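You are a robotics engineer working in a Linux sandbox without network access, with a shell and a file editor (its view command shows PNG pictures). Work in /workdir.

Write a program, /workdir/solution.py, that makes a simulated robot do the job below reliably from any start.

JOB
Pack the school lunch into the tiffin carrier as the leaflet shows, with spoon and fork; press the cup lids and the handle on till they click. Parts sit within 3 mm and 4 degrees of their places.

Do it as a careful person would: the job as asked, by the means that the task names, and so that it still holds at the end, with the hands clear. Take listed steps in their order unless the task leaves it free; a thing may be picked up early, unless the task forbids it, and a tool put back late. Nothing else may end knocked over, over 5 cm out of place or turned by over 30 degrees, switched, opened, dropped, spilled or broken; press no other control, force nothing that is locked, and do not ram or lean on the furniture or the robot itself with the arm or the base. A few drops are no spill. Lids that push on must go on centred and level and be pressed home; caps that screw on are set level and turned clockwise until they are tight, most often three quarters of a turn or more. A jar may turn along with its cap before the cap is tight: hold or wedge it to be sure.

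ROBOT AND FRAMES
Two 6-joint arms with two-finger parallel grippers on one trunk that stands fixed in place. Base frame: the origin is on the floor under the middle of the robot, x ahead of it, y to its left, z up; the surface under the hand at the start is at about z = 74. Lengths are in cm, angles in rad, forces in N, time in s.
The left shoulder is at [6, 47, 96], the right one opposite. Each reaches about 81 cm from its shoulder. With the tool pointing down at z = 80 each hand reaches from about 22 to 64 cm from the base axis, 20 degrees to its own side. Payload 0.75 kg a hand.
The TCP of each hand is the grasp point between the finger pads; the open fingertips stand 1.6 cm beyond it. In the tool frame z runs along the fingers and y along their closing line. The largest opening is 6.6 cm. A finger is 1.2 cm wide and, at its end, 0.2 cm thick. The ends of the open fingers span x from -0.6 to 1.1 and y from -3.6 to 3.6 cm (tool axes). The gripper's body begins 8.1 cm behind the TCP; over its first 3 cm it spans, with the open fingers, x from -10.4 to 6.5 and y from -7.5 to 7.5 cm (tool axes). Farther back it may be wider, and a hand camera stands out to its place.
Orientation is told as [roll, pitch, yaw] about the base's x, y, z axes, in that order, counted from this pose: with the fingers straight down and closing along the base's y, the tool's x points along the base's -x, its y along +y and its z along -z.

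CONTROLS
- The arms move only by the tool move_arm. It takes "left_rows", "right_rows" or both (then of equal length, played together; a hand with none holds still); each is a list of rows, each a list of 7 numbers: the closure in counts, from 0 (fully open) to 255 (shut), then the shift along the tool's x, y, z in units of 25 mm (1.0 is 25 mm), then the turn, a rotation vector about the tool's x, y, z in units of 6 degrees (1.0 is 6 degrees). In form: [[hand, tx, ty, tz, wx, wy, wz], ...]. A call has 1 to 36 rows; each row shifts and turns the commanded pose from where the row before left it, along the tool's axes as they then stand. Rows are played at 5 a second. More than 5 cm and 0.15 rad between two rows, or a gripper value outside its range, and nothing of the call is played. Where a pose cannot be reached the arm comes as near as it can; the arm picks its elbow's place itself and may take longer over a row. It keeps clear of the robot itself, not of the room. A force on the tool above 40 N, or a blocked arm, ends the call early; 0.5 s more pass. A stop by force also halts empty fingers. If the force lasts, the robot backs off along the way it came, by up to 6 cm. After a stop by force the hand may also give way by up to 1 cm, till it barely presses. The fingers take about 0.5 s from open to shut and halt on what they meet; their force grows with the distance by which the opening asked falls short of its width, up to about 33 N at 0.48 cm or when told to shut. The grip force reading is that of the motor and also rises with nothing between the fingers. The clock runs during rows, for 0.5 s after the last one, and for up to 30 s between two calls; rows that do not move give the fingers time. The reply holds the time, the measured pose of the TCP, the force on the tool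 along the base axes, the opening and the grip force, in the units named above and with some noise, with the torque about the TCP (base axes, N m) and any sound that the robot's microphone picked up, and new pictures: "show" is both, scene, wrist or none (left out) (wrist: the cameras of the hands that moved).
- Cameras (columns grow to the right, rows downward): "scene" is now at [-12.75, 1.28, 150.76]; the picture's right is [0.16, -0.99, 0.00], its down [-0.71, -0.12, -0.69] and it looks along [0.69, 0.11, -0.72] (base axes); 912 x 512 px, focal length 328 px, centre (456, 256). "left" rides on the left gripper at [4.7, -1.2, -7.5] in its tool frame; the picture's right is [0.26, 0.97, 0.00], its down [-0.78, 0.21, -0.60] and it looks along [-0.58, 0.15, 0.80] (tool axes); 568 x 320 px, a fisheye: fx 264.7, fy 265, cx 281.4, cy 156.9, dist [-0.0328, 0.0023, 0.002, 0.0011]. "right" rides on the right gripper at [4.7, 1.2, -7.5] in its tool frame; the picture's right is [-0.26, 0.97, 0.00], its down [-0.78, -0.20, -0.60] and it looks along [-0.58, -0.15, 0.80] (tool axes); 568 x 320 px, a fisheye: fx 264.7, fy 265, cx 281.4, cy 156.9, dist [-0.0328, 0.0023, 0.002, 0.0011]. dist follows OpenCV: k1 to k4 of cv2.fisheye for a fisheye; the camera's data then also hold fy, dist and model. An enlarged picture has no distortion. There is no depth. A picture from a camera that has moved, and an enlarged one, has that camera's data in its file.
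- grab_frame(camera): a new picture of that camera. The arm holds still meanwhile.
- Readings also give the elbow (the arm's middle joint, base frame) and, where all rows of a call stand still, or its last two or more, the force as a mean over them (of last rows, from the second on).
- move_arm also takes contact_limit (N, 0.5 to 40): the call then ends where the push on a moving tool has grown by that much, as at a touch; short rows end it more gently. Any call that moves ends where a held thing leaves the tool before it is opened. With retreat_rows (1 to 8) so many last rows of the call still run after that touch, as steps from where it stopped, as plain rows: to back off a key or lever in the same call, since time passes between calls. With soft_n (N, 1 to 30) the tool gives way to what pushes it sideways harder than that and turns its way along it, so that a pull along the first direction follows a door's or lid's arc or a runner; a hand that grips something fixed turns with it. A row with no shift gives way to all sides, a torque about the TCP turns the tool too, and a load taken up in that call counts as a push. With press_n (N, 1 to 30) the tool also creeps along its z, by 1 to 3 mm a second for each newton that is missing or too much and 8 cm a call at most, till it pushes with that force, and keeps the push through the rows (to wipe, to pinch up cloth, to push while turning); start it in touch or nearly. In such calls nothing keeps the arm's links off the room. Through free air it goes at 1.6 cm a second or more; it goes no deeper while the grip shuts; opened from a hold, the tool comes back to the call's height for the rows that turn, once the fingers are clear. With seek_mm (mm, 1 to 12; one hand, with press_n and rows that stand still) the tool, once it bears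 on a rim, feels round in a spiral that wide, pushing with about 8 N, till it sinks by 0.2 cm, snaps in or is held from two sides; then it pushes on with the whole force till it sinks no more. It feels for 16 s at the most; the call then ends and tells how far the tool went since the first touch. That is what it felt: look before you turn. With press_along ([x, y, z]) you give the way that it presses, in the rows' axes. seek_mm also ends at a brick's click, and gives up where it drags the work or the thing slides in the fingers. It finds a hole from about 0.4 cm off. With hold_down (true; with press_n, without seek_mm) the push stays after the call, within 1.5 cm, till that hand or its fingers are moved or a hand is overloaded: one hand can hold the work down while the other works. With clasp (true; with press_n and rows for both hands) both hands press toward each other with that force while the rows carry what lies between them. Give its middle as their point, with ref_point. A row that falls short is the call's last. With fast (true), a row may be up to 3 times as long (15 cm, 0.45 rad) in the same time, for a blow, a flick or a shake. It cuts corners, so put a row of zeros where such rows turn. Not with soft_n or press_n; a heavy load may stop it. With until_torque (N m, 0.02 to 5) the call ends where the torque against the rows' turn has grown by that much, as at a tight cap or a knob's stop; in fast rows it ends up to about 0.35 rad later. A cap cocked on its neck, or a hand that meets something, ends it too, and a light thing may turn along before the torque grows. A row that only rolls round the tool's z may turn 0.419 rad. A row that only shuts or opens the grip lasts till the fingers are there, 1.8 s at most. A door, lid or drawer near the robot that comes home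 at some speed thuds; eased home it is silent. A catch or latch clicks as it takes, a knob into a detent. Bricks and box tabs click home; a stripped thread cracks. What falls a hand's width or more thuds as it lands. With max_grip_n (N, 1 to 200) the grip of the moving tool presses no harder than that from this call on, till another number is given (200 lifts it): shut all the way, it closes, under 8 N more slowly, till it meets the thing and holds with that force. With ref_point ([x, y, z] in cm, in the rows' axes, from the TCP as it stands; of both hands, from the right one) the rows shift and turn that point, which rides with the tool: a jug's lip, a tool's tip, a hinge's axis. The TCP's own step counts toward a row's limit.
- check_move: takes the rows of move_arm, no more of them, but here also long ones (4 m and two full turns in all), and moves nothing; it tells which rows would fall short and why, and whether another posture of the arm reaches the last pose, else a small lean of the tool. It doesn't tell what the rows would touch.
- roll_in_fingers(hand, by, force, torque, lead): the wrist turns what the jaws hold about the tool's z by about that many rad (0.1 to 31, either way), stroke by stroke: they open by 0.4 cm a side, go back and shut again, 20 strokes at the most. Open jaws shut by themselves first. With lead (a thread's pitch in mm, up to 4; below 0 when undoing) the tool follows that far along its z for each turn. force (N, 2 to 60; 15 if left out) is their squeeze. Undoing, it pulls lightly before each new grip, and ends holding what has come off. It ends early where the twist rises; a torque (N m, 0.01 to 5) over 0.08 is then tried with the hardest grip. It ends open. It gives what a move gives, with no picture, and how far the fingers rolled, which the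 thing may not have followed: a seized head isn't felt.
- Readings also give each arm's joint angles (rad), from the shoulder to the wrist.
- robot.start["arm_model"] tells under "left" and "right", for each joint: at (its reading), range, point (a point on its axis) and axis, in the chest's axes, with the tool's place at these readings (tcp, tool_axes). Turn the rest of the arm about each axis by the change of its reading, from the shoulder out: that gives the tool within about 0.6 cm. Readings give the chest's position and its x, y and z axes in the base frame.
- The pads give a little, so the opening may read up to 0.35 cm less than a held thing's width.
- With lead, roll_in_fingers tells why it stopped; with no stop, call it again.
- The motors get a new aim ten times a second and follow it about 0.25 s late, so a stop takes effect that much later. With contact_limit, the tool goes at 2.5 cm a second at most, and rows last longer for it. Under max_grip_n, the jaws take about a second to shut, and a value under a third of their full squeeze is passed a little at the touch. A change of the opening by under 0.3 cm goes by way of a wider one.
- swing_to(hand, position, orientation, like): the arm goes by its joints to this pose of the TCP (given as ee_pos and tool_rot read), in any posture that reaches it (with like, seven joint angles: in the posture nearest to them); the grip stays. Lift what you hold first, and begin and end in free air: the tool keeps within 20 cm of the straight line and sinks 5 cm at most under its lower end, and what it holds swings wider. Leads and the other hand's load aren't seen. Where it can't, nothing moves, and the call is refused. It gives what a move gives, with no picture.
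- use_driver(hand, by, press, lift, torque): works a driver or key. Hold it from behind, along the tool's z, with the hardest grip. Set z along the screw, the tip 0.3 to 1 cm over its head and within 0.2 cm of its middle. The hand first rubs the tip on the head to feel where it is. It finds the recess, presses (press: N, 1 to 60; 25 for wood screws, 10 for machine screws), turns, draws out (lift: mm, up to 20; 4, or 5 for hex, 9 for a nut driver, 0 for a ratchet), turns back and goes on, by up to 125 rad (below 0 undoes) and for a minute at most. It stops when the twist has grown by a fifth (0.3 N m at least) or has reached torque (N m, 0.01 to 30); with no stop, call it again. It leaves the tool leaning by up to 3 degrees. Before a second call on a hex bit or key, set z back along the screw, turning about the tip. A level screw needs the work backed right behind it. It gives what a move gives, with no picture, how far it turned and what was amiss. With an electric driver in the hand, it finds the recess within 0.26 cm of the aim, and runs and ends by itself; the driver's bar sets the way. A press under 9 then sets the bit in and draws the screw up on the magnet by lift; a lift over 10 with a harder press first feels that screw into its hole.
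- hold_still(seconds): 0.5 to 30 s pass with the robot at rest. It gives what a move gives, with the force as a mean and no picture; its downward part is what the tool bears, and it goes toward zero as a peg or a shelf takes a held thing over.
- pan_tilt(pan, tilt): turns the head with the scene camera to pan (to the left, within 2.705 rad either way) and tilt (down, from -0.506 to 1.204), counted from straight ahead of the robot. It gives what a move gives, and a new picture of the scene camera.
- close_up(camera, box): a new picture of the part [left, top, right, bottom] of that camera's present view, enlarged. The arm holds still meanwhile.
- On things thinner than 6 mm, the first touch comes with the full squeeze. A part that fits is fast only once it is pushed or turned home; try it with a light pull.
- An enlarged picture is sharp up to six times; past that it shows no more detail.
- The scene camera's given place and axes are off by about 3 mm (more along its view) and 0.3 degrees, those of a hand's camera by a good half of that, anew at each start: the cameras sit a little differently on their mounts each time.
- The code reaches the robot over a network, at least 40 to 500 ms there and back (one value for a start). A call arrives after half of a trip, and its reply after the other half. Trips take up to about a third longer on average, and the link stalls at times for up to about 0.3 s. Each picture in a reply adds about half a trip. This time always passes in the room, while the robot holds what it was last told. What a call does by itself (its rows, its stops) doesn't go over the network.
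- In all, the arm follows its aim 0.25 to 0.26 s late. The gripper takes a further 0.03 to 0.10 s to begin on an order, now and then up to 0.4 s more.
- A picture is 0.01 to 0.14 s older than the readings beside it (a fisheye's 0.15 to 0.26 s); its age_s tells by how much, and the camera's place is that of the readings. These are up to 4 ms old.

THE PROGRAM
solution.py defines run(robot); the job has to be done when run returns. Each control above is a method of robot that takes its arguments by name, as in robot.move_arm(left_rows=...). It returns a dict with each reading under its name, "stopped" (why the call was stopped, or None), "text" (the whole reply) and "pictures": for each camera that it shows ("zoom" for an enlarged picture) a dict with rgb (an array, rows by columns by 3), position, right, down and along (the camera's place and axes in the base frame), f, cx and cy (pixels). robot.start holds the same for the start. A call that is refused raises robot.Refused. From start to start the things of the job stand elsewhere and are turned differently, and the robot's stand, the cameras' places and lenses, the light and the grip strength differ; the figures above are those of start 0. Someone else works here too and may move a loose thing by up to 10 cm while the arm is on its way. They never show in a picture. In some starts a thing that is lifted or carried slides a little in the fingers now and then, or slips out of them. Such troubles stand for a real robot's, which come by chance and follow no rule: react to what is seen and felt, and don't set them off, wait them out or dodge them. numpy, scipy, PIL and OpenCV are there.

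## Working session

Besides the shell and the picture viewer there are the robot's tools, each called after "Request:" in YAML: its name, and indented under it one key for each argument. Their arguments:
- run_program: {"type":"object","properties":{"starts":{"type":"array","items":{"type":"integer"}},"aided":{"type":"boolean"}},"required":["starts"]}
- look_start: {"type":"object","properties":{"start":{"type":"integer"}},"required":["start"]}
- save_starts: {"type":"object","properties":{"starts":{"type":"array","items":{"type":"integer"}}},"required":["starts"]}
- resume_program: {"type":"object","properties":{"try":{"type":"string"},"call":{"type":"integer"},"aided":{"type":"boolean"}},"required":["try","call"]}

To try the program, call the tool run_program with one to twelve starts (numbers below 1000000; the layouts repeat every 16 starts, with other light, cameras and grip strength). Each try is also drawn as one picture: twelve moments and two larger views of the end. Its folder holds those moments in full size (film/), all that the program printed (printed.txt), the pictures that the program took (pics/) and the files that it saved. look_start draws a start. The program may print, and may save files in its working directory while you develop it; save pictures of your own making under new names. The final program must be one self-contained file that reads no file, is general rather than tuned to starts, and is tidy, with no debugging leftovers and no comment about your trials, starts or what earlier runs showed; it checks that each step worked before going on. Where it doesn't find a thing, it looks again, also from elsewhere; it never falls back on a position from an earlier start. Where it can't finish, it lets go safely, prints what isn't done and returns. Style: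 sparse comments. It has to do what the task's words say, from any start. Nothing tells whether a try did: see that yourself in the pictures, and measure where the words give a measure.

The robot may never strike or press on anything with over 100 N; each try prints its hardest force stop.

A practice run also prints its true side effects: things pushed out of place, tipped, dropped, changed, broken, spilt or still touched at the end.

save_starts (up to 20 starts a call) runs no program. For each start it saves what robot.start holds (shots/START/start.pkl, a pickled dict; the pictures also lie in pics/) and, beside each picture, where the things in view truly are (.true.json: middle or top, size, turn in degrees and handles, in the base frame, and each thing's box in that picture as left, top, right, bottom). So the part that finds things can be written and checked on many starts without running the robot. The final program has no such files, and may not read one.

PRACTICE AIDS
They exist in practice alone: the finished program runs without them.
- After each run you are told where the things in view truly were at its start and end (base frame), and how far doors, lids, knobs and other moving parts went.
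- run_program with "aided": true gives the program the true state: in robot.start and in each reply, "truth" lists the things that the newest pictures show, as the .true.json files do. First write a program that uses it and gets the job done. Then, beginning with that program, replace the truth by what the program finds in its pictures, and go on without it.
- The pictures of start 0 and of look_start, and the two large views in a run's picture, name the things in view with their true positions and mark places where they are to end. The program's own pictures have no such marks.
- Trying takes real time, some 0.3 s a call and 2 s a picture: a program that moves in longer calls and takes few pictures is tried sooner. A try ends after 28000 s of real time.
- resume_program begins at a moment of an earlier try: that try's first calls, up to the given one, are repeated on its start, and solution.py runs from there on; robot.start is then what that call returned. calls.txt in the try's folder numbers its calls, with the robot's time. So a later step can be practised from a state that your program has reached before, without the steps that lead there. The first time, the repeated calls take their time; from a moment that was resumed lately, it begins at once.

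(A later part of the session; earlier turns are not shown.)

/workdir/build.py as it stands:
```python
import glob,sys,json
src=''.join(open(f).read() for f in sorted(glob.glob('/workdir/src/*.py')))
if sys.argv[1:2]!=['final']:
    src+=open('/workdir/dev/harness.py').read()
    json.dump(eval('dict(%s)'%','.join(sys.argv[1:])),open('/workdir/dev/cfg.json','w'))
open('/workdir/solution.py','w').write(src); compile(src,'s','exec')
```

View /workdir/runs/035_start114/film.png

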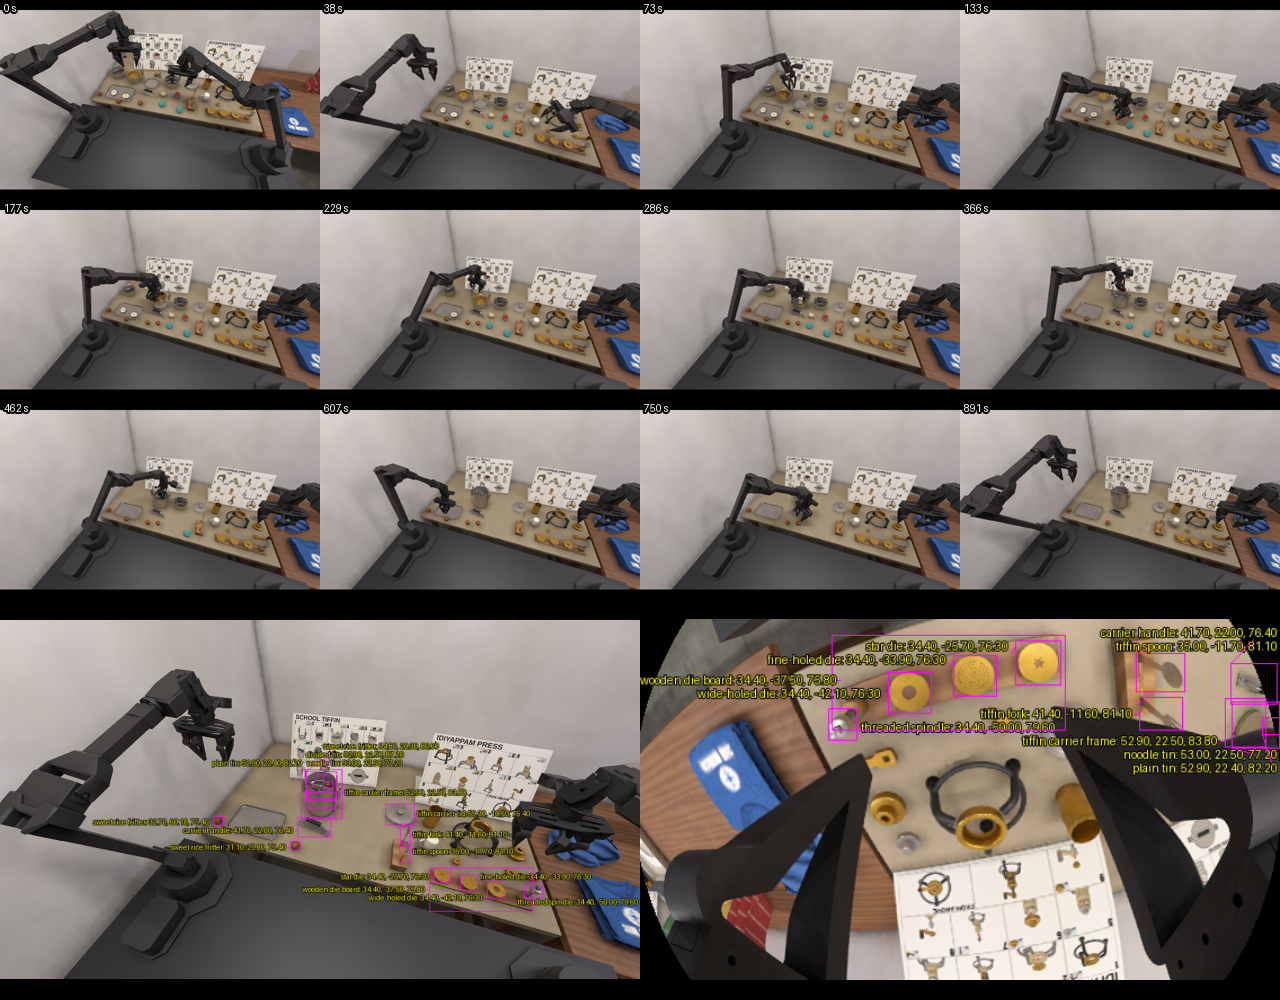

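View /workdir/runs/035_start117/film.png

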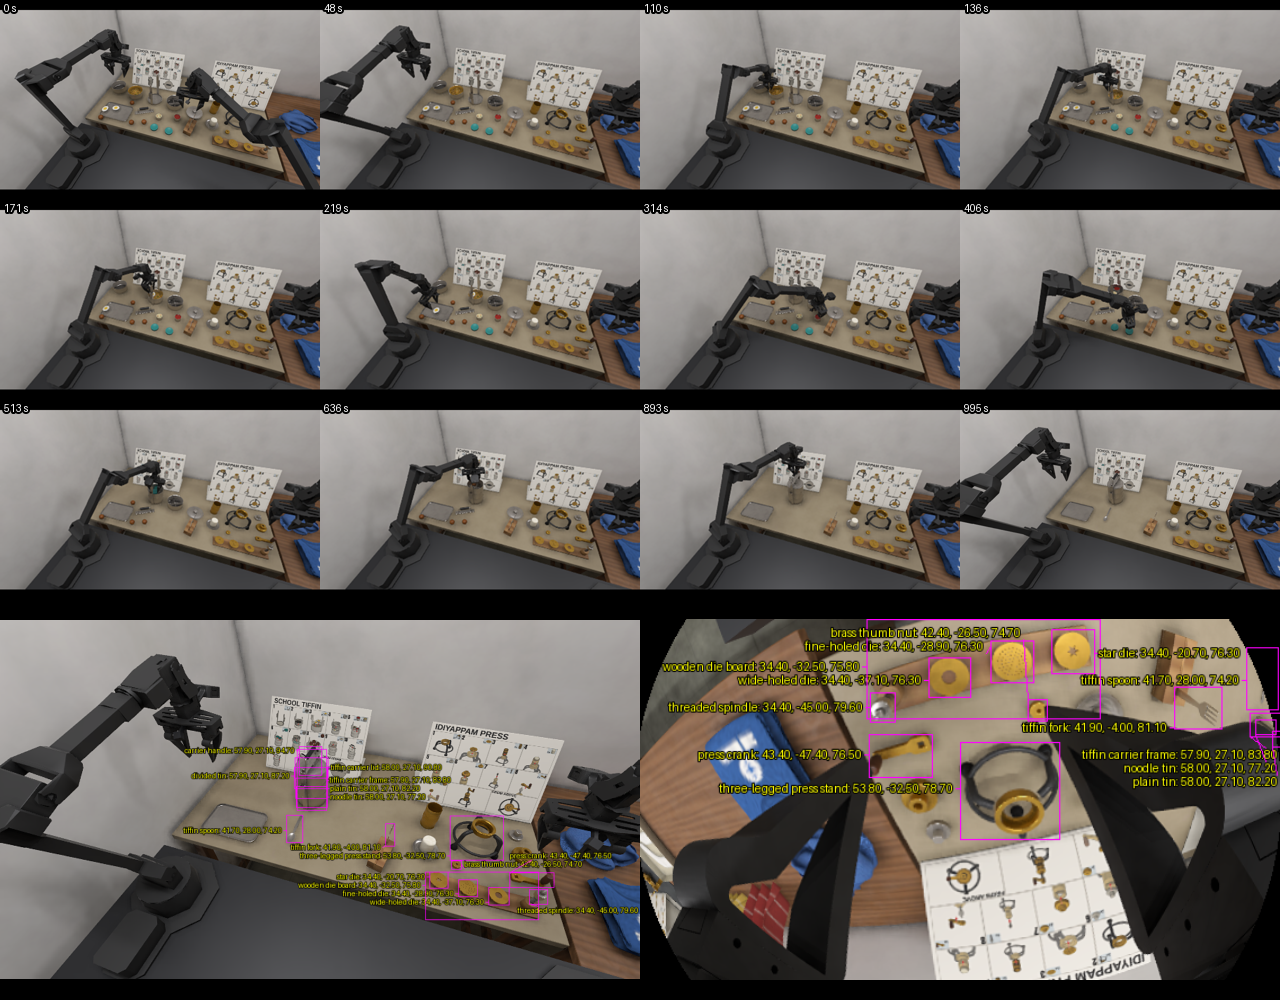

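```bash
cd /workdir; tail -75 runs/035_start114/calls.txt | tr '\n' ';'; echo; echo; tail -110 runs/035_start117/calls.txt | tr '\n' ';'; echo; sed -n 278,296p src/h_job.py
```

```text
398 700.6 s move_arm;399 700.8 s grab_frame;400 701.1 s close_up;401 702.7 s move_arm;402 703.8 s move_arm;403 705.9 s move_arm;404 706.1 s grab_frame;405 706.4 s close_up;406 710.0 s move_arm;407 711.3 s move_arm;408 711.4 s grab_frame;409 711.8 s close_up;410 717.6 s move_arm;411 720.5 s move_arm;412 720.6 s grab_frame;413 721.0 s close_up;414 721.8 s grab_frame;415 722.1 s close_up;416 724.4 s move_arm;417 726.3 s move_arm;418 727.7 s move_arm;419 727.8 s grab_frame;420 728.2 s close_up;421 729.5 s move_arm;422 729.6 s grab_frame;423 730.0 s close_up;424 731.6 s move_arm;425 732.8 s move_arm;426 733.9 s move_arm;427 736.0 s move_arm;428 736.1 s grab_frame;429 736.5 s close_up;430 748.9 s move_arm;431 750.2 s move_arm;432 750.4 s grab_frame;433 750.7 s close_up;434 752.9 s move_arm;435 753.0 s grab_frame;436 753.3 s close_up;437 755.6 s move_arm;438 758.5 s move_arm;439 761.0 s move_arm;440 761.2 s grab_frame;441 761.5 s close_up;442 764.8 s move_arm;443 765.8 s swing_to;444 766.0 s close_up;445 774.7 s move_arm;446 774.9 s close_up;447 779.6 s close_up;448 786.9 s move_arm;449 788.3 s move_arm;450 788.5 s grab_frame;451 796.0 s move_arm;452 796.1 s grab_frame;453 807.5 s move_arm;454 807.6 s grab_frame;455 815.1 s move_arm;456 815.3 s grab_frame;457 824.0 s move_arm;458 824.2 s grab_frame;459 834.3 s move_arm;460 834.5 s grab_frame;461 841.7 s move_arm;462 841.9 s grab_frame;463 851.5 s move_arm;464 854.7 s move_arm;465 854.9 s grab_frame;466 863.8 s move_arm;467 864.0 s grab_frame;468 872.5 s move_arm;469 872.7 s grab_frame;470 880.4 s move_arm;471 880.5 s grab_frame;472 890.8 s move_arm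;

537 855.9 s close_up;538 857.6 s move_arm;539 858.6 s move_arm;540 859.6 s move_arm;541 862.0 s move_arm;542 863.1 s move_arm;543 863.1 s grab_frame;544 863.4 s close_up;545 864.8 s move_arm;546 865.8 s move_arm;547 866.9 s move_arm;548 868.7 s move_arm;549 869.9 s move_arm;550 871.9 s move_arm;551 872.0 s grab_frame;552 872.2 s close_up;553 876.3 s move_arm;554 877.9 s move_arm;555 877.9 s grab_frame;556 878.2 s close_up;557 878.7 s grab_frame;558 878.9 s close_up;559 880.1 s move_arm;560 882.2 s move_arm;561 883.8 s move_arm;562 886.0 s move_arm;563 886.1 s grab_frame;564 886.4 s close_up;565 892.4 s move_arm;566 892.5 s grab_frame;567 892.8 s close_up;568 894.2 s move_arm;569 895.4 s move_arm;570 896.4 s move_arm;571 896.5 s grab_frame;572 896.7 s close_up;573 898.1 s move_arm;574 900.1 s move_arm;575 900.2 s grab_frame;576 900.5 s close_up;577 902.7 s move_arm;578 904.2 s move_arm;579 905.2 s move_arm;580 906.3 s move_arm;581 907.5 s move_arm;582 909.5 s move_arm;583 909.6 s grab_frame;584 909.8 s close_up;585 916.6 s move_arm;586 918.2 s move_arm;587 918.3 s grab_frame;588 918.5 s close_up;589 919.0 s grab_frame;590 919.2 s close_up;591 920.4 s move_arm;592 921.4 s move_arm;593 923.5 s move_arm;594 924.5 s move_arm;595 925.5 s move_arm;596 926.5 s move_arm;597 928.1 s move_arm;598 930.4 s move_arm;599 930.5 s grab_frame;600 930.7 s close_up;601 935.9 s move_arm;602 936.0 s grab_frame;603 936.3 s close_up;604 938.4 s move_arm;605 938.5 s grab_frame;606 938.7 s close_up;607 940.1 s move_arm;608 941.1 s move_arm;609 943.0 s move_arm;610 944.0 s move_arm;611 945.0 s move_arm;612 946.0 s move_arm;613 947.0 s move_arm;614 948.1 s move_arm;615 949.1 s move_arm;616 950.7 s move_arm;617 951.7 s move_arm;618 952.7 s move_arm;619 953.8 s move_arm;620 954.8 s move_arm;621 955.8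 s move_arm;622 956.8 s move_arm;623 956.9 s grab_frame;624 957.1 s close_up;625 958.4 s move_arm;626 959.4 s move_arm;627 960.4 s move_arm;628 961.5 s move_arm;629 962.5 s move_arm;630 963.5 s move_arm;631 965.5 s move_arm;632 965.6 s grab_frame;633 965.8 s close_up;634 967.6 s move_arm;635 969.4 s move_arm;636 971.4 s move_arm;637 973.1 s move_arm;638 975.2 s move_arm;639 975.3 s grab_frame;640 975.5 s close_up;641 978.2 s move_arm;642 979.6 s move_arm;643 979.8 s grab_frame;644 980.0 s close_up;645 980.3 s close_up;646 995.2 s move_arm;
        else:
            costs = 0.25 * np.maximum(reach - 48, 0) + 0.05 * moved + 0.5 * np.maximum(16 - to_frame, 0)
        # A handle that was taken on its side is let go on the edge of its plate, and rights itself.
        tilt = LIES[thing.kind] if thing.kind in CUTLERY else shift(z=0.5) @ turn(0, 0.35) if thing.lies() else np.eye(4)
        footprint, options = np.unique((apply(tilt, shape.dots) * [2, 2, 0]).round(), axis=0) / 2, []
        turns = 1 if thing.lies() else shape.turns
        for yaw in np.arange(0, 2 * np.pi / turns, np.pi / 4) if turns and turned else [yaw_of(thing.pose)]:
            dots = (spots[:, None] + apply(turn(2, yaw), footprint))[..., :2]
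            room = np.min([taken.query(dots, distance_upper_bound=4)[0], dots[..., 0] - 26, world.wall - dots[..., 1]], axis=(0, 2))
            options += [(cost - min(free, 4), yaw, *spot[:2]) for cost, free, spot in zip(costs, room, spots) if free > 1.2 and cost < 9]
        for _, yaw, x, y in sorted(options):
            if all(np.hypot(x - other[1], y - other[2]) > 4 or yaw != other[0] for other in chosen):
                chosen.append((yaw, x, y))
        entry = Entry(CRUISE, drops=(0, 0.5, 1.0) if thing.kind in CUTLERY else (0,))
        return [Place(thing.kind, flat(x, y, yaw=yaw), entry, tilt=tilt) for yaw, x, y in chosen[:30]]

    def set_down(self, arm):
        for place in self.free_places(arm.load):
            way = self.way_in(arm, place)
```

```bash
cd /workdir; cat src/g_plan.py
```

```text
# ---------------------------------------------------------------- planning

NO = -np.inf
CRUISE = 6.5
AROUND = tuple(range(0, 360, 10))
LEVERS = np.array([55, 55, 42, 14, 21, 12])
RANDOM = np.random.default_rng(0)


class Grip(NamedTuple):
    """How a kind of thing is pinched: where, how deep, from which sides, and with what force and play of the fingers."""
    z: float
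    depth: float
    widths: tuple
    leans: tuple
    force: float = 200
    loose: float = 0.8
    angles: tuple = AROUND
    out: float = 0.0
    roll: float = 0.0
    cost: float = 0.0
    ahead: float = 0.0


def both(*leans):
    return *leans, *(-lean for lean in leans if lean)


def skimming(z, widths):
    """Grips on the edges of a piece that lies flat, at its head or its stem: a corner of each fingertip goes down to the table."""
    spots = [(z, widths, lean) for lean in (33, 36, 39, 42, 45, 50, 55, 65)]
    spots += [(z, (0.25, 1.1), lean) for z in (7.5, 4.5) for lean in (65, 80, 90, 100, 115)]
    return [Grip(z, (widths[0] / 2 - 0.1 - 0.62 * abs(np.cos(np.radians(lean)))) / np.sin(np.radians(lean)), widths, both(lean),
                 angles=(0, 180), cost=1.5 + abs(90 - lean) / 25) for z, widths, lean in spots]


RIM = [Grip(4.6, 1.0, (0.3, 0.3), both(0, 15, 30, 45), out=out) for out in (5.78, -5.78)]
CUP = [Grip(2.65, 0.55, (4.4, 4.4), both(0, 8, 13, 17, 21, 25, 40), 12, 0.35)]
STEEP = both(0, 15, 30, 33, 36, 39, 42, 45, 48, 51, 55, 60, 65, 75)
GRIPS = {"noodle tin": RIM, "plain tin": RIM, "divided tin": RIM, "stew cup": CUP, "sauce cup": CUP,
         "egg": [Grip(1.75, 0.45, (5.1, 4.1), both(0, 6, 10, 14, 18, 25, 35, 41, 45, 50), 7, 0.4, (0, 90, 180, 270)),
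                 Grip(1.6, 0.45, (5.1, 4.1), both(0, 15, 25, 30, 35, 40, 45, 55), 7, 0.4, cost=0.9)],
         "cup lid": [Grip(0.95, 0.4, (5.0, 5.0), both(0, 8, 14, 20, 30, 40), 12, 0.4)],
         "closed cup": [Grip(3.4, 0.4, (5.0, 5.0), both(0, 8, 14, 20, 30), 12, 0.4)],
         "fritter": [Grip(1.6, 0.25, (3.45, 3.45), (15, 18, 22), 7, 0.25),
                     Grip(1.6, 0.25, (3.45, 3.45), (11, -15, -22, *both(0, 8, 30, 40, 50)), 7, 0.25, cost=0.6),
                     # Between the dividers only a corner of each fingertip gets down, straight above the fritter's middle.
                     *(Grip(1.45 + high, 0, (3.28, 3.28), (15, 22, 30), 7, 0.2, ahead=0.58, cost=1 + 2.5 * high)
                       for high in (0.1, 0.2, 0.3, 0.45))],
         "frame": [Grip(16.5, 1.0, (0.3, 1.8), both(0, 15, 30, 45, 60), angles=(90, 270), out=out) for out in (POST, -POST)],
         "lid": [Grip(2.2, 0.45, (2.6, 2.6), both(0, 15, 30, 40, 45, 50, 53, 56))],
         "handle": [Grip(4.0, 0.8, (1.6, 1.6), both(0, 15, 30, 40), angles=(0, 180), roll=roll, cost=2 * abs(roll))
                    for roll in both(0, 0.2, 0.4, 0.6)]
         + [Grip(4.0, 0.3, (1.6, 1.6), both(0, 15, 30), loose=3.6, angles=(0, 180), roll=roll, cost=3 * abs(roll))
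            for roll in both(1.35, 1.45)],
         "spoon": [Grip(10.9, 0.7, (0.5, 2.8), STEEP, angles=(0, 180), cost=0.5),
                   Grip(11.6, 0.8, (0.5, 2.8), STEEP, loose=0.6, angles=(90, 270)), *skimming(10.2, (0.5, 2.8))],
         "fork": [Grip(10.9, 0.7, (0.25, 2.2), STEEP, angles=(0, 180), cost=0.5),
                  Grip(11.9, 0.7, (0.25, 2.2), STEEP, angles=(0, 180), cost=0.7),
                  Grip(11.9, 0.7, (0.25, 2.2), STEEP, loose=0.6, angles=(90, 270)), *skimming(10.6, (0.25, 2.2))]}


class Hold:
    """One way to pinch a thing: the tool's pose in the thing's frame, and the gap of the fingers on it and before it."""
    back = 3.2

    def __init__(self, grip, lean, angle, play):
        lean, angle = np.radians([lean, angle])
        self.grip = grip
        self.tool = (turn(2, angle) @ shift(0, grip.out, grip.z) @ turn(0, grip.roll) @ turn(1, lean) @ DOWN
                     @ shift(grip.ahead - 0.3, 0, grip.depth - TIP))
        self.width = np.hypot(grip.widths[0] * np.sin(angle), grip.widths[1] * np.cos(angle))
        self.wide = min(FULL_GAP, self.width + play)

    def as_found(self, grip, slack=0.3):
        """The hold itself, or a copy that is put right if the thing sits otherwise in the fingers."""
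        change = untwist(grip @ self.tool)
        if np.linalg.norm(change[:3]) < slack and np.linalg.norm(change[3:]) < 0.05:
            return self
        hold = copy.copy(self)
        hold.tool = inv(grip)
        return hold

    def approach(self, pose):
        """The tool's poses on the way to a thing: aloft, just before it, and on it."""
        near = pose @ self.tool @ shift(z=-self.back)
        return [shift(z=max(0, TABLE + CRUISE + TIP - near[2, 3])) @ near, near, pose @ self.tool]


class Space:
    """What an arm has to keep clear of."""

    def __init__(self, world, arm, ignore=(), more=(), give=0.0):
        self.arm, self.give, self.wall, self.snags = arm, give, world.wall, world.snags
        world.loads()
        dots = [thing.dots() for thing in world.things if thing is not arm.load and thing not in ignore]
        for other in world.arms:
            if other is not arm:
                dots += [apply(pose, LIMB_DOTS if solid in (UPPER_ARM, FOREARM) else solid.corners) for solid, pose in other.body()]
        self.dots = np.vstack([world.clutter, *dots, *more]).astype(np.float32)
        self.tall = self.dots[self.dots[:, 2] > TABLE + 8]

    def room(self, q, gap):
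        """How far the arm keeps from everything, less an allowance that grows behind the fingertips."""
        arm, solid = self.arm, self.arm.solid(gap)
        _, wrist, T = (arm.base(arm.errors) @ frame for frame in arm.chain(q + arm.errors[:6]))
        corners = apply(T, solid.corners)
        rooms = [3.0, (np.minimum(corners[:, 2] - TABLE, self.wall - corners[:, 1]) - 0.02 * (TIP - solid.corners[:, 2])).min(),
                 np.maximum(corners[:, 0] - 19, corners[:, 2] - 100).min()]
        local = apply(inv(T), self.dots)
        local = local[(np.abs(local - [-2.4, 0, -10]) < [12, 11, 14.6]).all(1)]
        if len(local):
            rooms.append((solid.distance(local) - 0.02 * np.maximum(TIP - local[:, 2], 0)).min())
        if len(self.tall) and wrist[2, 3] < 114:
            rooms.append(FOREARM.distance(apply(inv(wrist), self.tall)).min())
        return min(rooms) + self.give

    def room_for(self, shape, pose):
        """How far a thing at this pose keeps from everything."""
        local = apply(inv(pose), self.dots)
        local = local[(np.abs(local - UP * shape.height / 2) < [shape.radius + 3, shape.radius + 3, shape.height / 2 + 3]).all(1)]
        return min(shape.hull.distance(local).min(initial=3.0), self.wall - apply(pose, shape.corners)[:, 1].max())

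    def ease(self, stops):
        """A mark for a string of tool poses and gaps: 0 at best, NO if one is out of reach or touches."""
        joints = [self.arm.joints(T, max(0.3 - self.give, 0.2 - self.give / 4)) for T, _ in stops]
        if any(q is None for q in joints) or np.abs(np.diff(joints, axis=0)).max() > 1.0:
            return NO
        room = 1.0
        for q, (_, gap) in zip(joints, stops):
            room = min(room, self.room(q, gap))
            if room < 0.03:
                return NO
        strain = max(0.6 * max(0, 0.6 + self.arm.crook - q[2]) + max(0, 0.55 - q[4]) + 0.05 * abs(q[3]) + 0.02 * abs(q[5])
                     for q in joints)
        snags = sum(np.linalg.norm(untwist(inv(snag) @ stops[0][0]) / np.repeat([2.5, 0.45], 3)) < 1 for snag in self.snags)
        return 0.136 - 0.15 / (room + 0.1) - strain - 0.5 * snags

    def upright(self, q):
        """Joint angles with the same wrist, at which a load that may spill stands upright."""
        arm = self.arm
        if not arm.load or arm.load.kind in ("spoon", "fork", "handle", "fritter"):
            return q
        wrist = arm.pose(q) @ shift(z=-arm.hand)
        up = (wrist @ arm.grip)[:3, 2]
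        excess = max(0, np.arccos(np.clip(up[2], -1, 1)) - max(0.12, lean_of(arm.load.pose)))
        wrist[:3, :3] = cv2.Rodrigues(unit(np.cross(up, UP)) * excess)[0] @ wrist[:3, :3]
        return arm.joints(wrist @ shift(z=arm.hand), 0.2)

    def route(self, goal, gap, margin):
        """A free path of joint angles to the goal, and the room at each of its points; None if none is found."""
        arm, start = self.arm, self.arm.read_joints()

        def measure(q):
            T = arm.pose(q)
            room, low = self.room(q, gap), apply(T, (0, 0, TIP))[2]
            if arm.load:
                room, low = min(room, self.room_for(arm.load.shape, T @ arm.grip)), apply(T @ arm.grip, arm.load.shape.corners)[:, 2].min()
            return T[:3, 3], room, low

        ends = [measure(start), measure(goal)]

        def walk(a, b):
            """As much of the direct way as is free."""
            way = []
            for share in np.linspace(0, 1, int(np.abs((b - a) * LEVERS).max() / 1.3) + 2)[1:]:
                q = b if share == 1 else self.upright(a + (b - a) * share)
                if q is None or np.abs(q - (way[-1][0] if way else a)).max() > 0.3:
                    return way, False
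                place, room, low = measure(q)
                near = [(far, *end[1:]) for end in ends for far in [np.linalg.norm(place - end[0])] if far < 12]
                if (room < min([margin] + [tight - 0.25 * abs(tight) - 0.03 + 0.05 * margin * far for far, tight, _ in near])
                        or low < min([TABLE + CRUISE] + [end[2] for end in near]) - 0.6):
                    return way, False
                way.append((q, room))
            return way, True

        trees = [[[start]], [[goal]]]
        corners = [start, goal] if walk(start, goal)[1] else None
        for tries in range(400):
            if corners:
                break
            scatter = min(1, 0.3 + tries / 60) * np.array([0.25, 0.35, 0.35, 0.5, 0.35, 0.6])
            aim = self.upright(start + (goal - start) * RANDOM.random() + scatter * (RANDOM.normal(size=6) - [0, 0.6, 0, 0, 0, 0]))
            branches = []
            for tree in trees if tries % 2 else trees[::-1]:
                if aim is None or not arm.easy(aim):
                    break
                branch = min(tree, key=lambda branch: np.linalg.norm((branch[-1] - aim) * LEVERS))
                way, whole = walk(branch[-1], aim)
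                if not way:
                    break
                aim = way[-1][0] if whole else way[len(way) * 2 // 3][0]
                tree.append(branch + [aim])
                branches.append(tree[-1])
            else:
                if whole:
                    out, back = branches if tries % 2 else branches[::-1]
                    corners = out + back[-2::-1]
        if not corners:
            return None
        path, at = [], 0
        while at < len(corners) - 1:
            for to in range(len(corners) - 1, at, -1):
                way, whole = walk(corners[at], corners[to])
                if whole:
                    break
            path += way + [(corners[to], 1.0)] * (not whole)
            at = to
        return [q for q, _ in path], np.array([room for _, room in path])


class Entry(NamedTuple):
    """How a part gets to its place: from how high and from which sides, how deep it is guided, how far it may fall,
    by what share it follows the part beneath where that is off the frame's axis, and by what share it starts nearer that axis."""
    rise: float
    sides: tuple = ()
    guide: float = 0.0
    drops: tuple = (0,)
    follows: float = 0.55
    clicks: bool = False
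    inward: float = 0.0


class Place:
    """Where a kind of thing is to stand: on the table, or in the frame and on the part in the place `base`.
    It is let go with the given tilt."""

    def __init__(self, kind, offset, entry, frame=None, base=None, tilt=np.eye(4)):
        self.kind, self.offset, self.frame, self.base, self.entry, self.tilt = kind, offset, frame, base, entry, tilt
        self.yaws = np.linspace(0, 2 * np.pi, SHAPES[kind].turns or len(AROUND), endpoint=False)
        self.thing = None
        self.filled = self.checked = self.near = False
        self.tries, self.astray = 0, np.zeros(2)

    @property
    def pose(self):
        return self.following(self.entry.follows) if self.frame else self.offset

    def following(self, share):
        """The place in the frame, moved by this share of how far the part beneath is off."""
        base, drift = self.base, np.eye(4)
        if base and base.filled:
            off = inv(self.frame.pose @ base.offset) @ base.thing.pose
            drift = flat(*share * np.array([*off[:2, 3], 0, base.thing.shape.askew(yaw_of(off))]))
        return self.frame.pose @ drift @ self.offset

    def close_by(self, thing):
        """The place as a thing enters it that is nearly there already; None for a thing that is farther off."""
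        aside, height, lean, askew = self.error(thing)
        if aside > (1.3 if self.kind == "fritter" else 0.8) or abs(height) > self.entry.guide + 0.6 or max(lean, abs(askew)) > 0.3:
            return None
        place = copy.copy(self)
        place.yaws, place.near = [yaw_of(inv(self.pose) @ thing.pose) - askew], True
        rise, drops = (0.35, (0,)) if self.entry.drops[0] else (self.entry.guide + 0.7, self.entry.drops)
        place.entry = self.entry._replace(rise=rise, sides=(), drops=drops)
        return place

    def error(self, thing):
        """How far the thing's middle is aside and above its place, and how far it leans and is turned."""
        T, shape = inv(self.pose) @ thing.pose, thing.shape
        middle = apply(T, UP * shape.height / 2) - UP * shape.height / 2
        return np.hypot(*middle[:2]), middle[2], lean_of(T), shape.askew(yaw_of(T))

    def holds(self, thing):
        """Whether the thing sits well enough; the more tries it has taken, the less is asked beyond what the job does."""
        _, height, lean, askew = self.error(thing)
        if self.entry.guide:
            return height + lean * min(thing.shape.radius, 5.8) < 0.35 + 0.1 * self.entry.guide and abs(askew) < 0.045 + 0.1 * (self.entry.guide > 1)
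        aside = max(apart(shift(*thing.middle()), self.following(share)) for share in (0, 1))
        leeway = (0.265 if self.entry.drops[0] else 0.22) + 0.015 * self.tries + 0.04 * self.checked
        return aside < leeway and max(lean, abs(askew)) < 0.055 + 0.01 * self.checked

    def touch(self, handle, eye):
        """Learns from a handle that rests on a post's tip how far it is from where it seems along the eye's line of sight."""
        low = self.entry.guide - apply(inv(self.pose) @ handle.pose, [(-POST, 0, 0), (POST, 0, 0)])[:, 2].max()
        sight = apply(inv(self.pose), eye)
        self.astray = np.clip(low, -0.4, 0.4) * sight[:2] / sight[2]

    def way(self, yaw, side, drop):
        """The thing's poses on the way in."""
        over = self.pose @ shift(*-self.entry.inward * self.offset[:2, 3], self.entry.rise)
        poses = [over @ shift(*side)] * bool(side) + [over, self.pose @ shift(z=drop)]
        return [pose @ self.tilt @ turn(2, yaw) for pose in poses]

    def rest(self, yaw=0.0):
        """The thing's pose once it has been let go."""
        return self.pose @ (self.tilt if self.kind in CUTLERY else np.eye(4)) @ turn(2, yaw)

    def sides(self, space):
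        """The offsets from which the thing can come in, each high enough to pass over what stands there."""
        def free(side):
            poses = (self.pose @ shift(*np.multiply(side, share) + UP * self.entry.rise) for share in (1, 0.8, 0.6, 0.4))
            return all(space.room_for(SHAPES[self.kind], pose) > room for pose, room in zip(poses, (0.7, 0.5, 0.2, 0.1)))
        raised = [[(*side, z) for z in (0.4, 3, 8)] for side in self.entry.sides]
        return [next(filter(free, heights), heights[1]) for heights in raised] or [()]

    def best(self, space, hold):
        """The best mark, and the yaw, side and drop that give it."""
        best, loose = (NO, None), hold.width + hold.grip.loose
        for drop, yaw, side in itertools.product(self.entry.drops, self.yaws, self.sides(space)):
            if self.entry.drops[0] - drop > best[0]:
                way = yaw, side, drop
                tools = [pose @ hold.tool for pose in self.way(*way)]
                stops = [(tools[-1], loose), (tools[-1] @ shift(z=-hold.back), loose),
                         ((tools[-1] + tools[-2]) / 2, hold.width), *((T, hold.width) for T in tools[-2::-1])]
                best = max(best, (space.ease(stops) + self.entry.drops[0] - drop, way), key=first)
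        return best


def choose_hold(space, thing, place=None, pose=None, lift=CRUISE, marks=None):
    """The best mark, and the hold that gives it, for taking a thing from `pose` to a place."""
    pose, marks = thing.pose if pose is None else pose, {} if marks is None else marks
    plays = (0.55, 1.8)
    if place and place.near or thing.kind in FOOD and pose[2, 3] > TABLE + 1.2:
        plays = (0.35 if thing.kind == "fritter" else 0.55,)
    options = [(0.007 * abs(lean) + grip.cost + 0.5 * (play < 1), lean, play, grip)
               for grip in GRIPS[thing.kind] for lean in grip.leans for play in plays]
    best = NO, None
    for cost, lean, play, grip in sorted(options):
        if -cost <= best[0]:
            break
        picks = []
        for angle in grip.angles:
            hold = Hold(grip, lean, angle, play)
            stops = [(T, hold.wide) for T in hold.approach(pose)[::-1]] + [(shift(z=lift) @ pose @ hold.tool, hold.width)]
            picks.append((space.ease(stops), angle, hold))
        for mark, angle, hold in sorted(picks, key=first, reverse=True):
            if mark - cost <= best[0]:
                break
            key = place and (grip, lean, angle % (360 // len(place.yaws)))
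            if key not in marks:
                marks[key] = place.best(space, hold)[0] if place else 0
            best = max(best, (mark - cost + marks[key], hold), key=first)
    return best
```

```bash
cd /workdir; cp -r src src_035; cp solution.py final_035.py
python3 build.py cpu=4000; python3 -m py_compile solution.py && echo ok; free -m; nproc
```

```text
ok
               total        used        free      shared  buff/cache   available
Mem:            3984         320        3712          13         151        3664
Swap:              0           0           0
2
```

Request:
run_program:
  starts: [113,117,114,119,120,121,122]
  aided: true

```text
start 113: the program ran to its end; ended at 1097 s after 633 calls; force stops 0; side effects: none; picture: runs/036_start113/film.png
truly, at the start (base frame, cm): tiffin carrier frame middle [52.9, 22.5, 83.8], turned -90.0 degrees; noodle tin middle [57.8, 38.8, 76.8], turned 85.0 degrees; plain tin middle [58.9, 55.3, 76.8], turned 63.0 degrees; divided tin middle [57.9, 5.5, 76.8], turned 110.0 degrees; tiffin carrier lid middle [58.0, -11.4, 75.4], turned 94.0 degrees; boiled egg half middle [32.4, 29.3, 75.0], turned -40.0 degrees; boiled egg half middle [41.7, 30.6, 75.0], turned 130.0 degrees; sweet rice fritter middle [35.5, 60.1, 75.4], turned -78.0 degrees; sweet rice fritter middle [29.1, 46.6, 75.4], turned 128.0 degrees; sweet rice fritter middle [45.5, 59.2, 75.4], turned -29.0 degrees; sweet rice fritter middle [42.7, 23.8, 75.4], turned -112.0 degrees; stew cup middle [37.7, 4.9, 75.5], turned 55.0 degrees; sauce cup middle [40.6, 16.8, 75.5], turned 106.0 degrees; tiffin spoon middle [31.7, -7.3, 81.1], turned -99.0 degrees; tiffin fork middle [38.1, -8.4, 81.1], turned -99.0 degrees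; carrier handle middle [62.5, 22.2, 76.4], turned 81.0 degrees
truly, at the end (base frame, cm): tiffin carrier frame middle [52.9, 22.5, 83.8], turned -90.0 degrees; noodle tin middle [53.0, 22.5, 77.2], turned -27.0 degrees; plain tin middle [52.9, 22.5, 82.2], turned -18.0 degrees; divided tin middle [53.0, 22.5, 87.2], turned 91.0 degrees; tiffin carrier lid middle [53.0, 22.6, 90.8], turned 124.0 degrees; stew cup middle [52.9, 25.2, 81.7], turned -105.0 degrees; tiffin spoon middle [52.9, 29.9, 89.0], turned 90.0 degrees; tiffin fork middle [53.0, 14.9, 89.0], turned -90.0 degrees; carrier handle middle [52.9, 22.5, 94.7], turned 91.0 degrees; teal cup lid middle [53.0, 19.7, 83.0], turned 123.0 degrees; fine-holed die middle [34.4, -33.9, 76.3], turned 90.0 degrees; threaded spindle middle [34.4, -50.0, 79.6], turned 90.0 degrees; wide-holed die middle [34.4, -42.1, 76.3], turned 90.0 degrees; star die middle [34.4, -25.7, 76.3], turned 90.0 degrees; wooden die board middle [34.4, -37.5, 75.8], turned -90.0 degrees; brass thumb nut middle [42.4, -31.5, 74.7], turned 90.0 degrees
left: []

start 117: the program ran to its end; ended at 798 s after 591 calls; force stops 0; side effects: none; picture: runs/036_start117/film.png
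truly, at the start (base frame, cm): tiffin carrier frame middle [57.6, 27.2, 83.8], turned 175.0 degrees; noodle tin middle [57.9, 43.5, 76.8], turned -84.0 degrees; plain tin middle [60.1, 59.4, 76.8], turned 1.0 degrees; divided tin middle [55.6, 11.2, 76.8], turned 114.0 degrees; tiffin carrier lid middle [52.7, -4.5, 75.4], turned 95.0 degrees; boiled egg half middle [36.4, 58.3, 75.3], turned -5.0 degrees; boiled egg half middle [39.3, 51.2, 75.3], turned 98.0 degrees; sweet rice fritter middle [29.2, 57.5, 75.6], turned 84.0 degrees; sweet rice fritter middle [34.2, 27.3, 75.4], turned -70.0 degrees; sweet rice fritter middle [31.5, 35.3, 75.4], turned -62.0 degrees; sweet rice fritter middle [48.1, 42.5, 75.4], turned 95.0 degrees; stew cup middle [40.9, 18.9, 75.5], turned 89.0 degrees; sauce cup middle [43.6, 6.4, 75.5], turned 90.0 degrees; tiffin spoon middle [35.7, -2.4, 81.1], turned -104.0 degrees; tiffin fork middle [41.9, -4.0, 81.1], turned -104.0 degrees; carrier handle middle [43.2, 30.6, 76.4], turned -63.0 degrees
truly, at the end (base frame, cm): tiffin carrier frame middle [57.6, 27.1, 83.8], turned 175.0 degrees; noodle tin middle [57.7, 27.0, 77.2], turned -88.0 degrees; plain tin middle [57.7, 27.0, 82.2], turned -45.0 degrees; divided tin middle [57.7, 27.1, 87.2], turned 176.0 degrees; tiffin carrier lid middle [57.7, 27.1, 90.8], turned 91.0 degrees; tiffin spoon middle [49.8, 27.7, 89.0], turned -4.0 degrees; tiffin fork middle [65.0, 26.6, 89.0], turned -5.0 degrees; carrier handle middle [57.6, 27.1, 94.7], turned -5.0 degrees; threaded spindle middle [34.4, -45.0, 79.6], turned 90.0 degrees; wide-holed die middle [34.4, -37.1, 76.3], turned 90.0 degrees; fine-holed die middle [34.4, -28.9, 76.3], turned 90.0 degrees; wooden die board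 middle [34.4, -32.5, 75.8], turned -90.0 degrees; star die middle [34.4, -20.7, 76.3], turned 90.0 degrees; brass thumb nut middle [42.4, -26.5, 74.7], turned 90.0 degrees; three-legged press stand middle [53.8, -32.5, 78.7], turned -90.0 degrees; press crank middle [43.4, -47.4, 76.5], turned -90.0 degrees
left: []

start 114: the program ran to its end; ended at 827 s after 533 calls; force stops 0; side effects: none; picture: runs/036_start114/film.png
truly, at the start (base frame, cm): tiffin carrier frame middle [52.9, 22.5, 83.8], turned -90.0 degrees; noodle tin middle [55.1, 38.8, 76.8], turned 94.0 degrees; plain tin middle [57.8, 54.4, 76.8], turned 83.0 degrees; divided tin middle [56.4, 6.0, 76.8], turned 104.0 degrees; tiffin carrier lid middle [59.3, -10.5, 75.4], turned 102.0 degrees; boiled egg half middle [34.5, 38.4, 75.3], turned -90.0 degrees; boiled egg half middle [35.9, 48.8, 75.3], turned -148.0 degrees; sweet rice fritter middle [31.1, 25.8, 75.4], turned -62.0 degrees; sweet rice fritter middle [29.2, 42.3, 75.6], turned 97.0 degrees; sweet rice fritter middle [32.7, 60.1, 75.4], turned -64.0 degrees; sweet rice fritter middle [63.2, 20.8, 75.4], turned -119.0 degrees; stew cup middle [42.6, 10.4, 75.5], turned 68.0 degrees; sauce cup middle [43.8, -0.3, 75.5], turned 78.0 degrees; tiffin spoon middle [35.0, -11.7, 81.1], turned -88.0 degrees; tiffin fork middle [41.4, -11.6, 81.1], turned -88.0 degrees; carrier handle middle [41.7, 22.0, 76.4], turned -100.0 degrees
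truly, at the end (base frame, cm): tiffin carrier frame middle [53.0, 22.5, 83.8], turned -90.0 degrees; noodle tin middle [53.1, 22.4, 77.2], turned 180.0 degrees; plain tin middle [53.1, 22.4, 82.2], turned 2.0 degrees; divided tin middle [53.2, 22.5, 87.2], turned 88.0 degrees; tiffin carrier lid middle [53.2, 22.5, 90.8], turned 172.0 degrees; boiled egg half middle [50.6, 22.3, 78.1], turned 90.0 degrees; tiffin spoon middle [35.0, -11.7, 81.1], turned -88.0 degrees; tiffin fork middle [41.4, -11.6, 81.1], turned -88.0 degrees; carrier handle middle [44.4, 22.2, 75.0], turned -92.0 degrees; fine-holed die middle [34.4, -33.9, 76.3], turned 90.0 degrees; threaded spindle middle [34.4, -50.0, 79.6], turned 90.0 degrees; wide-holed die middle [34.4, -42.1, 76.3], turned 90.0 degrees; star die middle [34.4, -25.7, 76.3], turned 90.0 degrees; wooden die board middle [34.4, -37.5, 75.8], turned -90.0 degrees; brass thumb nut middle [42.4, -31.5, 74.7], turned 90.0 degrees; rice dough roll middle [45.9, -22.0, 77.1], turned 90.0 degrees
Trying again: something has been moved.
Trying again: the left arm was stopped: stopped in row 8 (left hand): the held thing left the tool; the commanded pose is now the measured one.
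Stopping: the handle is out of reach
left: ['handle', 'spoon', 'fork']

start 119: the program ran to its end; ended at 860 s after 636 calls; force stops 0; side effects: none; picture: runs/036_start119/film.png
truly, at the start (base frame, cm): tiffin carrier frame middle [54.1, 22.6, 83.8], turned -89.0 degrees; noodle tin middle [55.5, 39.5, 76.8], turned 85.0 degrees; plain tin middle [59.4, 53.3, 76.8], turned 89.0 degrees; divided tin middle [57.9, 5.5, 76.8], turned 110.0 degrees; tiffin carrier lid middle [61.2, -11.2, 75.4], turned 89.0 degrees; boiled egg half middle [34.4, 48.6, 75.3], turned -99.0 degrees; boiled egg half middle [33.0, 32.4, 75.0], turned -26.0 degrees; sweet rice fritter middle [28.7, 46.9, 75.4], turned 178.0 degrees; sweet rice fritter middle [34.8, 20.1, 75.4], turned 14.0 degrees; sweet rice fritter middle [48.9, 58.4, 75.4], turned 64.0 degrees; sweet rice fritter middle [40.9, 45.0, 75.8], turned -60.0 degrees; stew cup middle [42.0, 8.8, 75.5], turned 61.0 degrees; sauce cup middle [34.3, -17.2, 75.5], turned -151.0 degrees; tiffin spoon middle [30.8, -9.6, 81.1], turned -89.0 degrees; tiffin fork middle [37.2, -9.5, 81.1], turned -89.0 degrees; carrier handle middle [43.9, 21.6, 76.4], turned -85.0 degrees
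truly, at the end (base frame, cm): tiffin carrier frame middle [54.2, 22.6, 83.8], turned -89.0 degrees; noodle tin middle [54.1, 22.6, 77.2], turned -52.0 degrees; plain tin middle [54.2, 22.6, 82.2], turned -11.0 degrees; divided tin middle [54.2, 22.6, 87.2], turned 92.0 degrees; tiffin carrier lid middle [54.3, 22.6, 90.8], turned 171.0 degrees; tiffin spoon middle [54.1, 30.4, 89.0], turned -89.0 degrees; tiffin fork middle [54.2, 14.9, 89.0], turned -90.0 degrees; carrier handle middle [54.2, 22.6, 94.7], turned -89.0 degrees; fine-holed die middle [34.4, -33.9, 76.3], turned 90.0 degrees; threaded spindle middle [34.4, -50.0, 79.6], turned 90.0 degrees; wide-holed die middle [34.4, -42.1, 76.3], turned 90.0 degrees; star die middle [34.4, -25.7, 76.3], turned 90.0 degrees; wooden die board middle [34.4, -37.5, 75.8], turned -90.0 degrees; brass thumb nut middle [42.4, -31.5, 74.7], turned 90.0 degrees; rice dough roll middle [45.9, -22.0, 77.1], turned 90.0 degrees; three-legged press stand middle [53.9, -37.5, 78.7], turned -90.0 degrees
Trying again: the egg is not where it was.
left: []

start 120: the program ran to its end; ended at 767 s after 510 calls; force stops 0; side effects: none; picture: runs/036_start120/film.png
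truly, at the start (base frame, cm): tiffin carrier frame middle [50.7, 22.1, 83.8], turned 6.0 degrees; noodle tin middle [57.1, 39.4, 76.8], turned 97.0 degrees; plain tin middle [56.1, 54.3, 76.8], turned 96.0 degrees; divided tin middle [61.2, 6.7, 76.8], turned 101.0 degrees; tiffin carrier lid middle [52.7, -9.2, 75.4], turned 89.0 degrees; boiled egg half middle [37.8, 27.0, 75.0], turned 108.0 degrees; boiled egg half middle [35.8, 36.7, 75.3], turned 130.0 degrees; sweet rice fritter middle [41.4, 60.2, 75.4], turned -141.0 degrees; sweet rice fritter middle [46.9, 38.8, 75.4], turned -102.0 degrees; sweet rice fritter middle [33.7, 45.7, 75.8], turned 143.0 degrees; sweet rice fritter middle [30.7, 28.9, 75.4], turned 103.0 degrees; stew cup middle [44.4, 8.5, 75.5], turned 98.0 degrees; sauce cup middle [34.5, -14.8, 75.5], turned 72.0 degrees; tiffin spoon middle [35.6, -8.0, 81.1], turned -91.0 degrees; tiffin fork middle [42.0, -8.1, 81.1], turned -91.0 degrees; carrier handle middle [33.5, 19.2, 76.4], turned -9.0 degrees
truly, at the end (base frame, cm): tiffin carrier frame middle [50.8, 22.1, 83.8], turned 5.0 degrees; noodle tin middle [50.9, 22.1, 77.2], turned 93.0 degrees; plain tin middle [50.9, 22.0, 82.2], turned 64.0 degrees; divided tin middle [51.0, 22.0, 87.2], turned -174.0 degrees; tiffin carrier lid middle [52.7, -9.2, 75.4], turned 89.0 degrees; sweet rice fritter middle [41.4, 60.2, 75.4], turned -141.0 degrees; sweet rice fritter middle [48.5, 24.0, 86.6], turned -117.0 degrees; sweet rice fritter middle [81.5, -14.0, 75.6], turned -150.0 degrees; sweet rice fritter middle [52.9, 24.6, 86.6], turned 19.0 degrees; tiffin spoon middle [35.6, -8.0, 81.1], turned -91.0 degrees; tiffin fork middle [42.0, -8.1, 81.1], turned -91.0 degrees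; carrier handle middle [33.5, 19.2, 76.4], turned -9.0 degrees; fine-holed die middle [34.4, -33.9, 76.3], turned 90.0 degrees; threaded spindle middle [34.4, -50.0, 79.6], turned 90.0 degrees; wide-holed die middle [34.4, -42.1, 76.3], turned 90.0 degrees; star die middle [34.4, -25.7, 76.3], turned 90.0 degrees
Trying again: the right arm was stopped: stopped in row 8 (right hand): the held thing left the tool; the commanded pose is now the measured one.
Trying again: the left arm can't reach where it should go.
Trying again: the left arm was stopped: stopped in row 10 (left hand): the held thing left the tool; the commanded pose is now the measured one.
Stopping: I can't find: fritter
left: ['fritter', 'fritter', 'lid', 'handle', 'spoon', 'fork']

start 121: the program ran to its end; ended at 850 s after 620 calls; force stops 0; side effects: none; picture: runs/036_start121/film.png
truly, at the start (base frame, cm): tiffin carrier frame middle [55.7, 23.4, 83.8], turned -89.0 degrees; noodle tin middle [57.2, 39.5, 76.8], turned 91.0 degrees; plain tin middle [53.1, 55.5, 76.8], turned 89.0 degrees; divided tin middle [58.3, 5.9, 76.8], turned 108.0 degrees; tiffin carrier lid middle [60.4, -9.7, 75.4], turned 91.0 degrees; boiled egg half middle [32.2, 58.9, 75.0], turned -87.0 degrees; boiled egg half middle [40.9, 38.4, 75.3], turned -90.0 degrees; sweet rice fritter middle [32.3, 29.7, 75.4], turned -78.0 degrees; sweet rice fritter middle [34.6, 43.4, 75.8], turned -18.0 degrees; sweet rice fritter middle [40.9, 51.6, 75.8], turned -130.0 degrees; sweet rice fritter middle [65.7, 52.9, 75.4], turned -105.0 degrees; stew cup middle [39.1, 7.9, 75.5], turned -9.0 degrees; sauce cup middle [35.6, -15.0, 75.5], turned -68.0 degrees; tiffin spoon middle [34.3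, -6.4, 81.1], turned -102.0 degrees; tiffin fork middle [40.6, -7.8, 81.1], turned -102.0 degrees; carrier handle middle [41.9, 19.7, 76.4], turned 86.0 degrees
truly, at the end (base frame, cm): tiffin carrier frame middle [55.8, 23.3, 83.8], turned -88.0 degrees; noodle tin middle [55.9, 23.3, 77.2], turned 173.0 degrees; plain tin middle [55.8, 23.3, 82.2], turned 10.0 degrees; divided tin middle [55.9, 23.3, 87.2], turned 93.0 degrees; tiffin carrier lid middle [55.9, 23.3, 90.8], turned 143.0 degrees; sweet rice fritter middle [53.9, 21.1, 86.6], turned -88.0 degrees; tiffin spoon middle [55.5, 31.1, 89.0], turned -88.0 degrees; tiffin fork middle [55.8, 15.7, 89.0], turned -88.0 degrees; carrier handle middle [55.8, 23.3, 94.7], turned -88.0 degrees; fine-holed die middle [34.4, -33.9, 76.3], turned 90.0 degrees; threaded spindle middle [34.4, -50.0, 79.6], turned 90.0 degrees; wide-holed die middle [34.4, -42.1, 76.3], turned 90.0 degrees; star die middle [34.4, -25.7, 76.3], turned 90.0 degrees; wooden die board middle [34.4, -37.5, 75.8], turned -90.0 degrees; brass thumb nut middle [42.4, -31.5, 74.7], turned 90.0 degrees; rice dough roll middle [45.9, -22.0, 77.1], turned 90.0 degrees
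left: []

start 122: the program ran to its end; ended at 260 s after 140 calls; force stops 0; side effects: egg half on the floor; picture: runs/036_start122/film.png
truly, at the start (base frame, cm): tiffin carrier frame middle [53.5, 23.1, 83.8], turned -91.0 degrees; noodle tin middle [57.9, 40.2, 76.8], turned 87.0 degrees; plain tin middle [53.8, 55.8, 76.8], turned 112.0 degrees; divided tin middle [56.7, 6.2, 76.8], turned 101.0 degrees; tiffin carrier lid middle [54.4, -9.9, 75.4], turned 92.0 degrees; boiled egg half middle [31.5, 62.1, 75.0], turned 62.0 degrees; boiled egg half middle [39.1, 59.7, 75.0], turned 174.0 degrees; sweet rice fritter middle [28.4, 44.9, 75.4], turned 92.0 degrees; sweet rice fritter middle [40.4, 32.6, 75.6], turned 9.0 degrees; sweet rice fritter middle [42.4, 26.6, 75.4], turned -11.0 degrees; sweet rice fritter middle [32.7, 28.8, 75.4], turned 70.0 degrees; stew cup middle [30.2, 20.9, 75.5], turned -18.0 degrees; sauce cup middle [36.8, -15.6, 75.5], turned 128.0 degrees; tiffin spoon middle [34.4, -6.0, 81.1], turned -91.0 degrees; tiffin fork middle [40.8, -6.2, 81.1], turned -91.0 degrees; carrier handle middle [42.0, 14.3, 76.4], turned -114.0 degrees
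truly, at the end (base frame, cm): tiffin carrier frame middle [53.5, 23.2, 83.8], turned -91.0 degrees; noodle tin middle [53.4, 23.2, 77.2], turned -23.0 degrees; plain tin middle [53.8, 55.8, 76.8], turned 112.0 degrees; divided tin middle [56.7, 6.2, 76.8], turned 101.0 degrees; tiffin carrier lid middle [54.4, -9.9, 75.4], turned 92.0 degrees; boiled egg half middle [56.0, 23.1, 78.1], turned 90.0 degrees; sweet rice fritter middle [28.4, 44.9, 75.4], turned 92.0 degrees; sweet rice fritter middle [40.4, 32.6, 75.6], turned 9.0 degrees; sweet rice fritter middle [42.4, 26.6, 75.4], turned -11.0 degrees; sweet rice fritter middle [32.7, 28.8, 75.4], turned 70.0 degrees; stew cup middle [30.2, 20.9, 75.5], turned -18.0 degrees; sauce cup middle [36.8, -15.6, 75.5], turned 128.0 degrees; tiffin spoon middle [34.4, -6.0, 81.1], turned -91.0 degrees; tiffin fork middle [40.8, -6.2, 81.1], turned -91.0 degrees; carrier handle middle [42.0, 14.3, 76.4], turned -114.0 degrees; teal cup lid middle [32.3, 11.5, 74.6], turned -110.0 degrees
Trying again: the left arm was stopped: stopped in row 8 (left hand): the held thing left the tool; the commanded pose is now the measured one.
Stopping: I can't find: egg
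left: ['egg', 'plain tin', 'sauce cup', 'stew cup', 'cup lid', 'cup lid', 'divided tin', 'fritter', 'fritter', 'fritter', 'fritter', 'lid', 'handle', 'spoon', 'fork']
```

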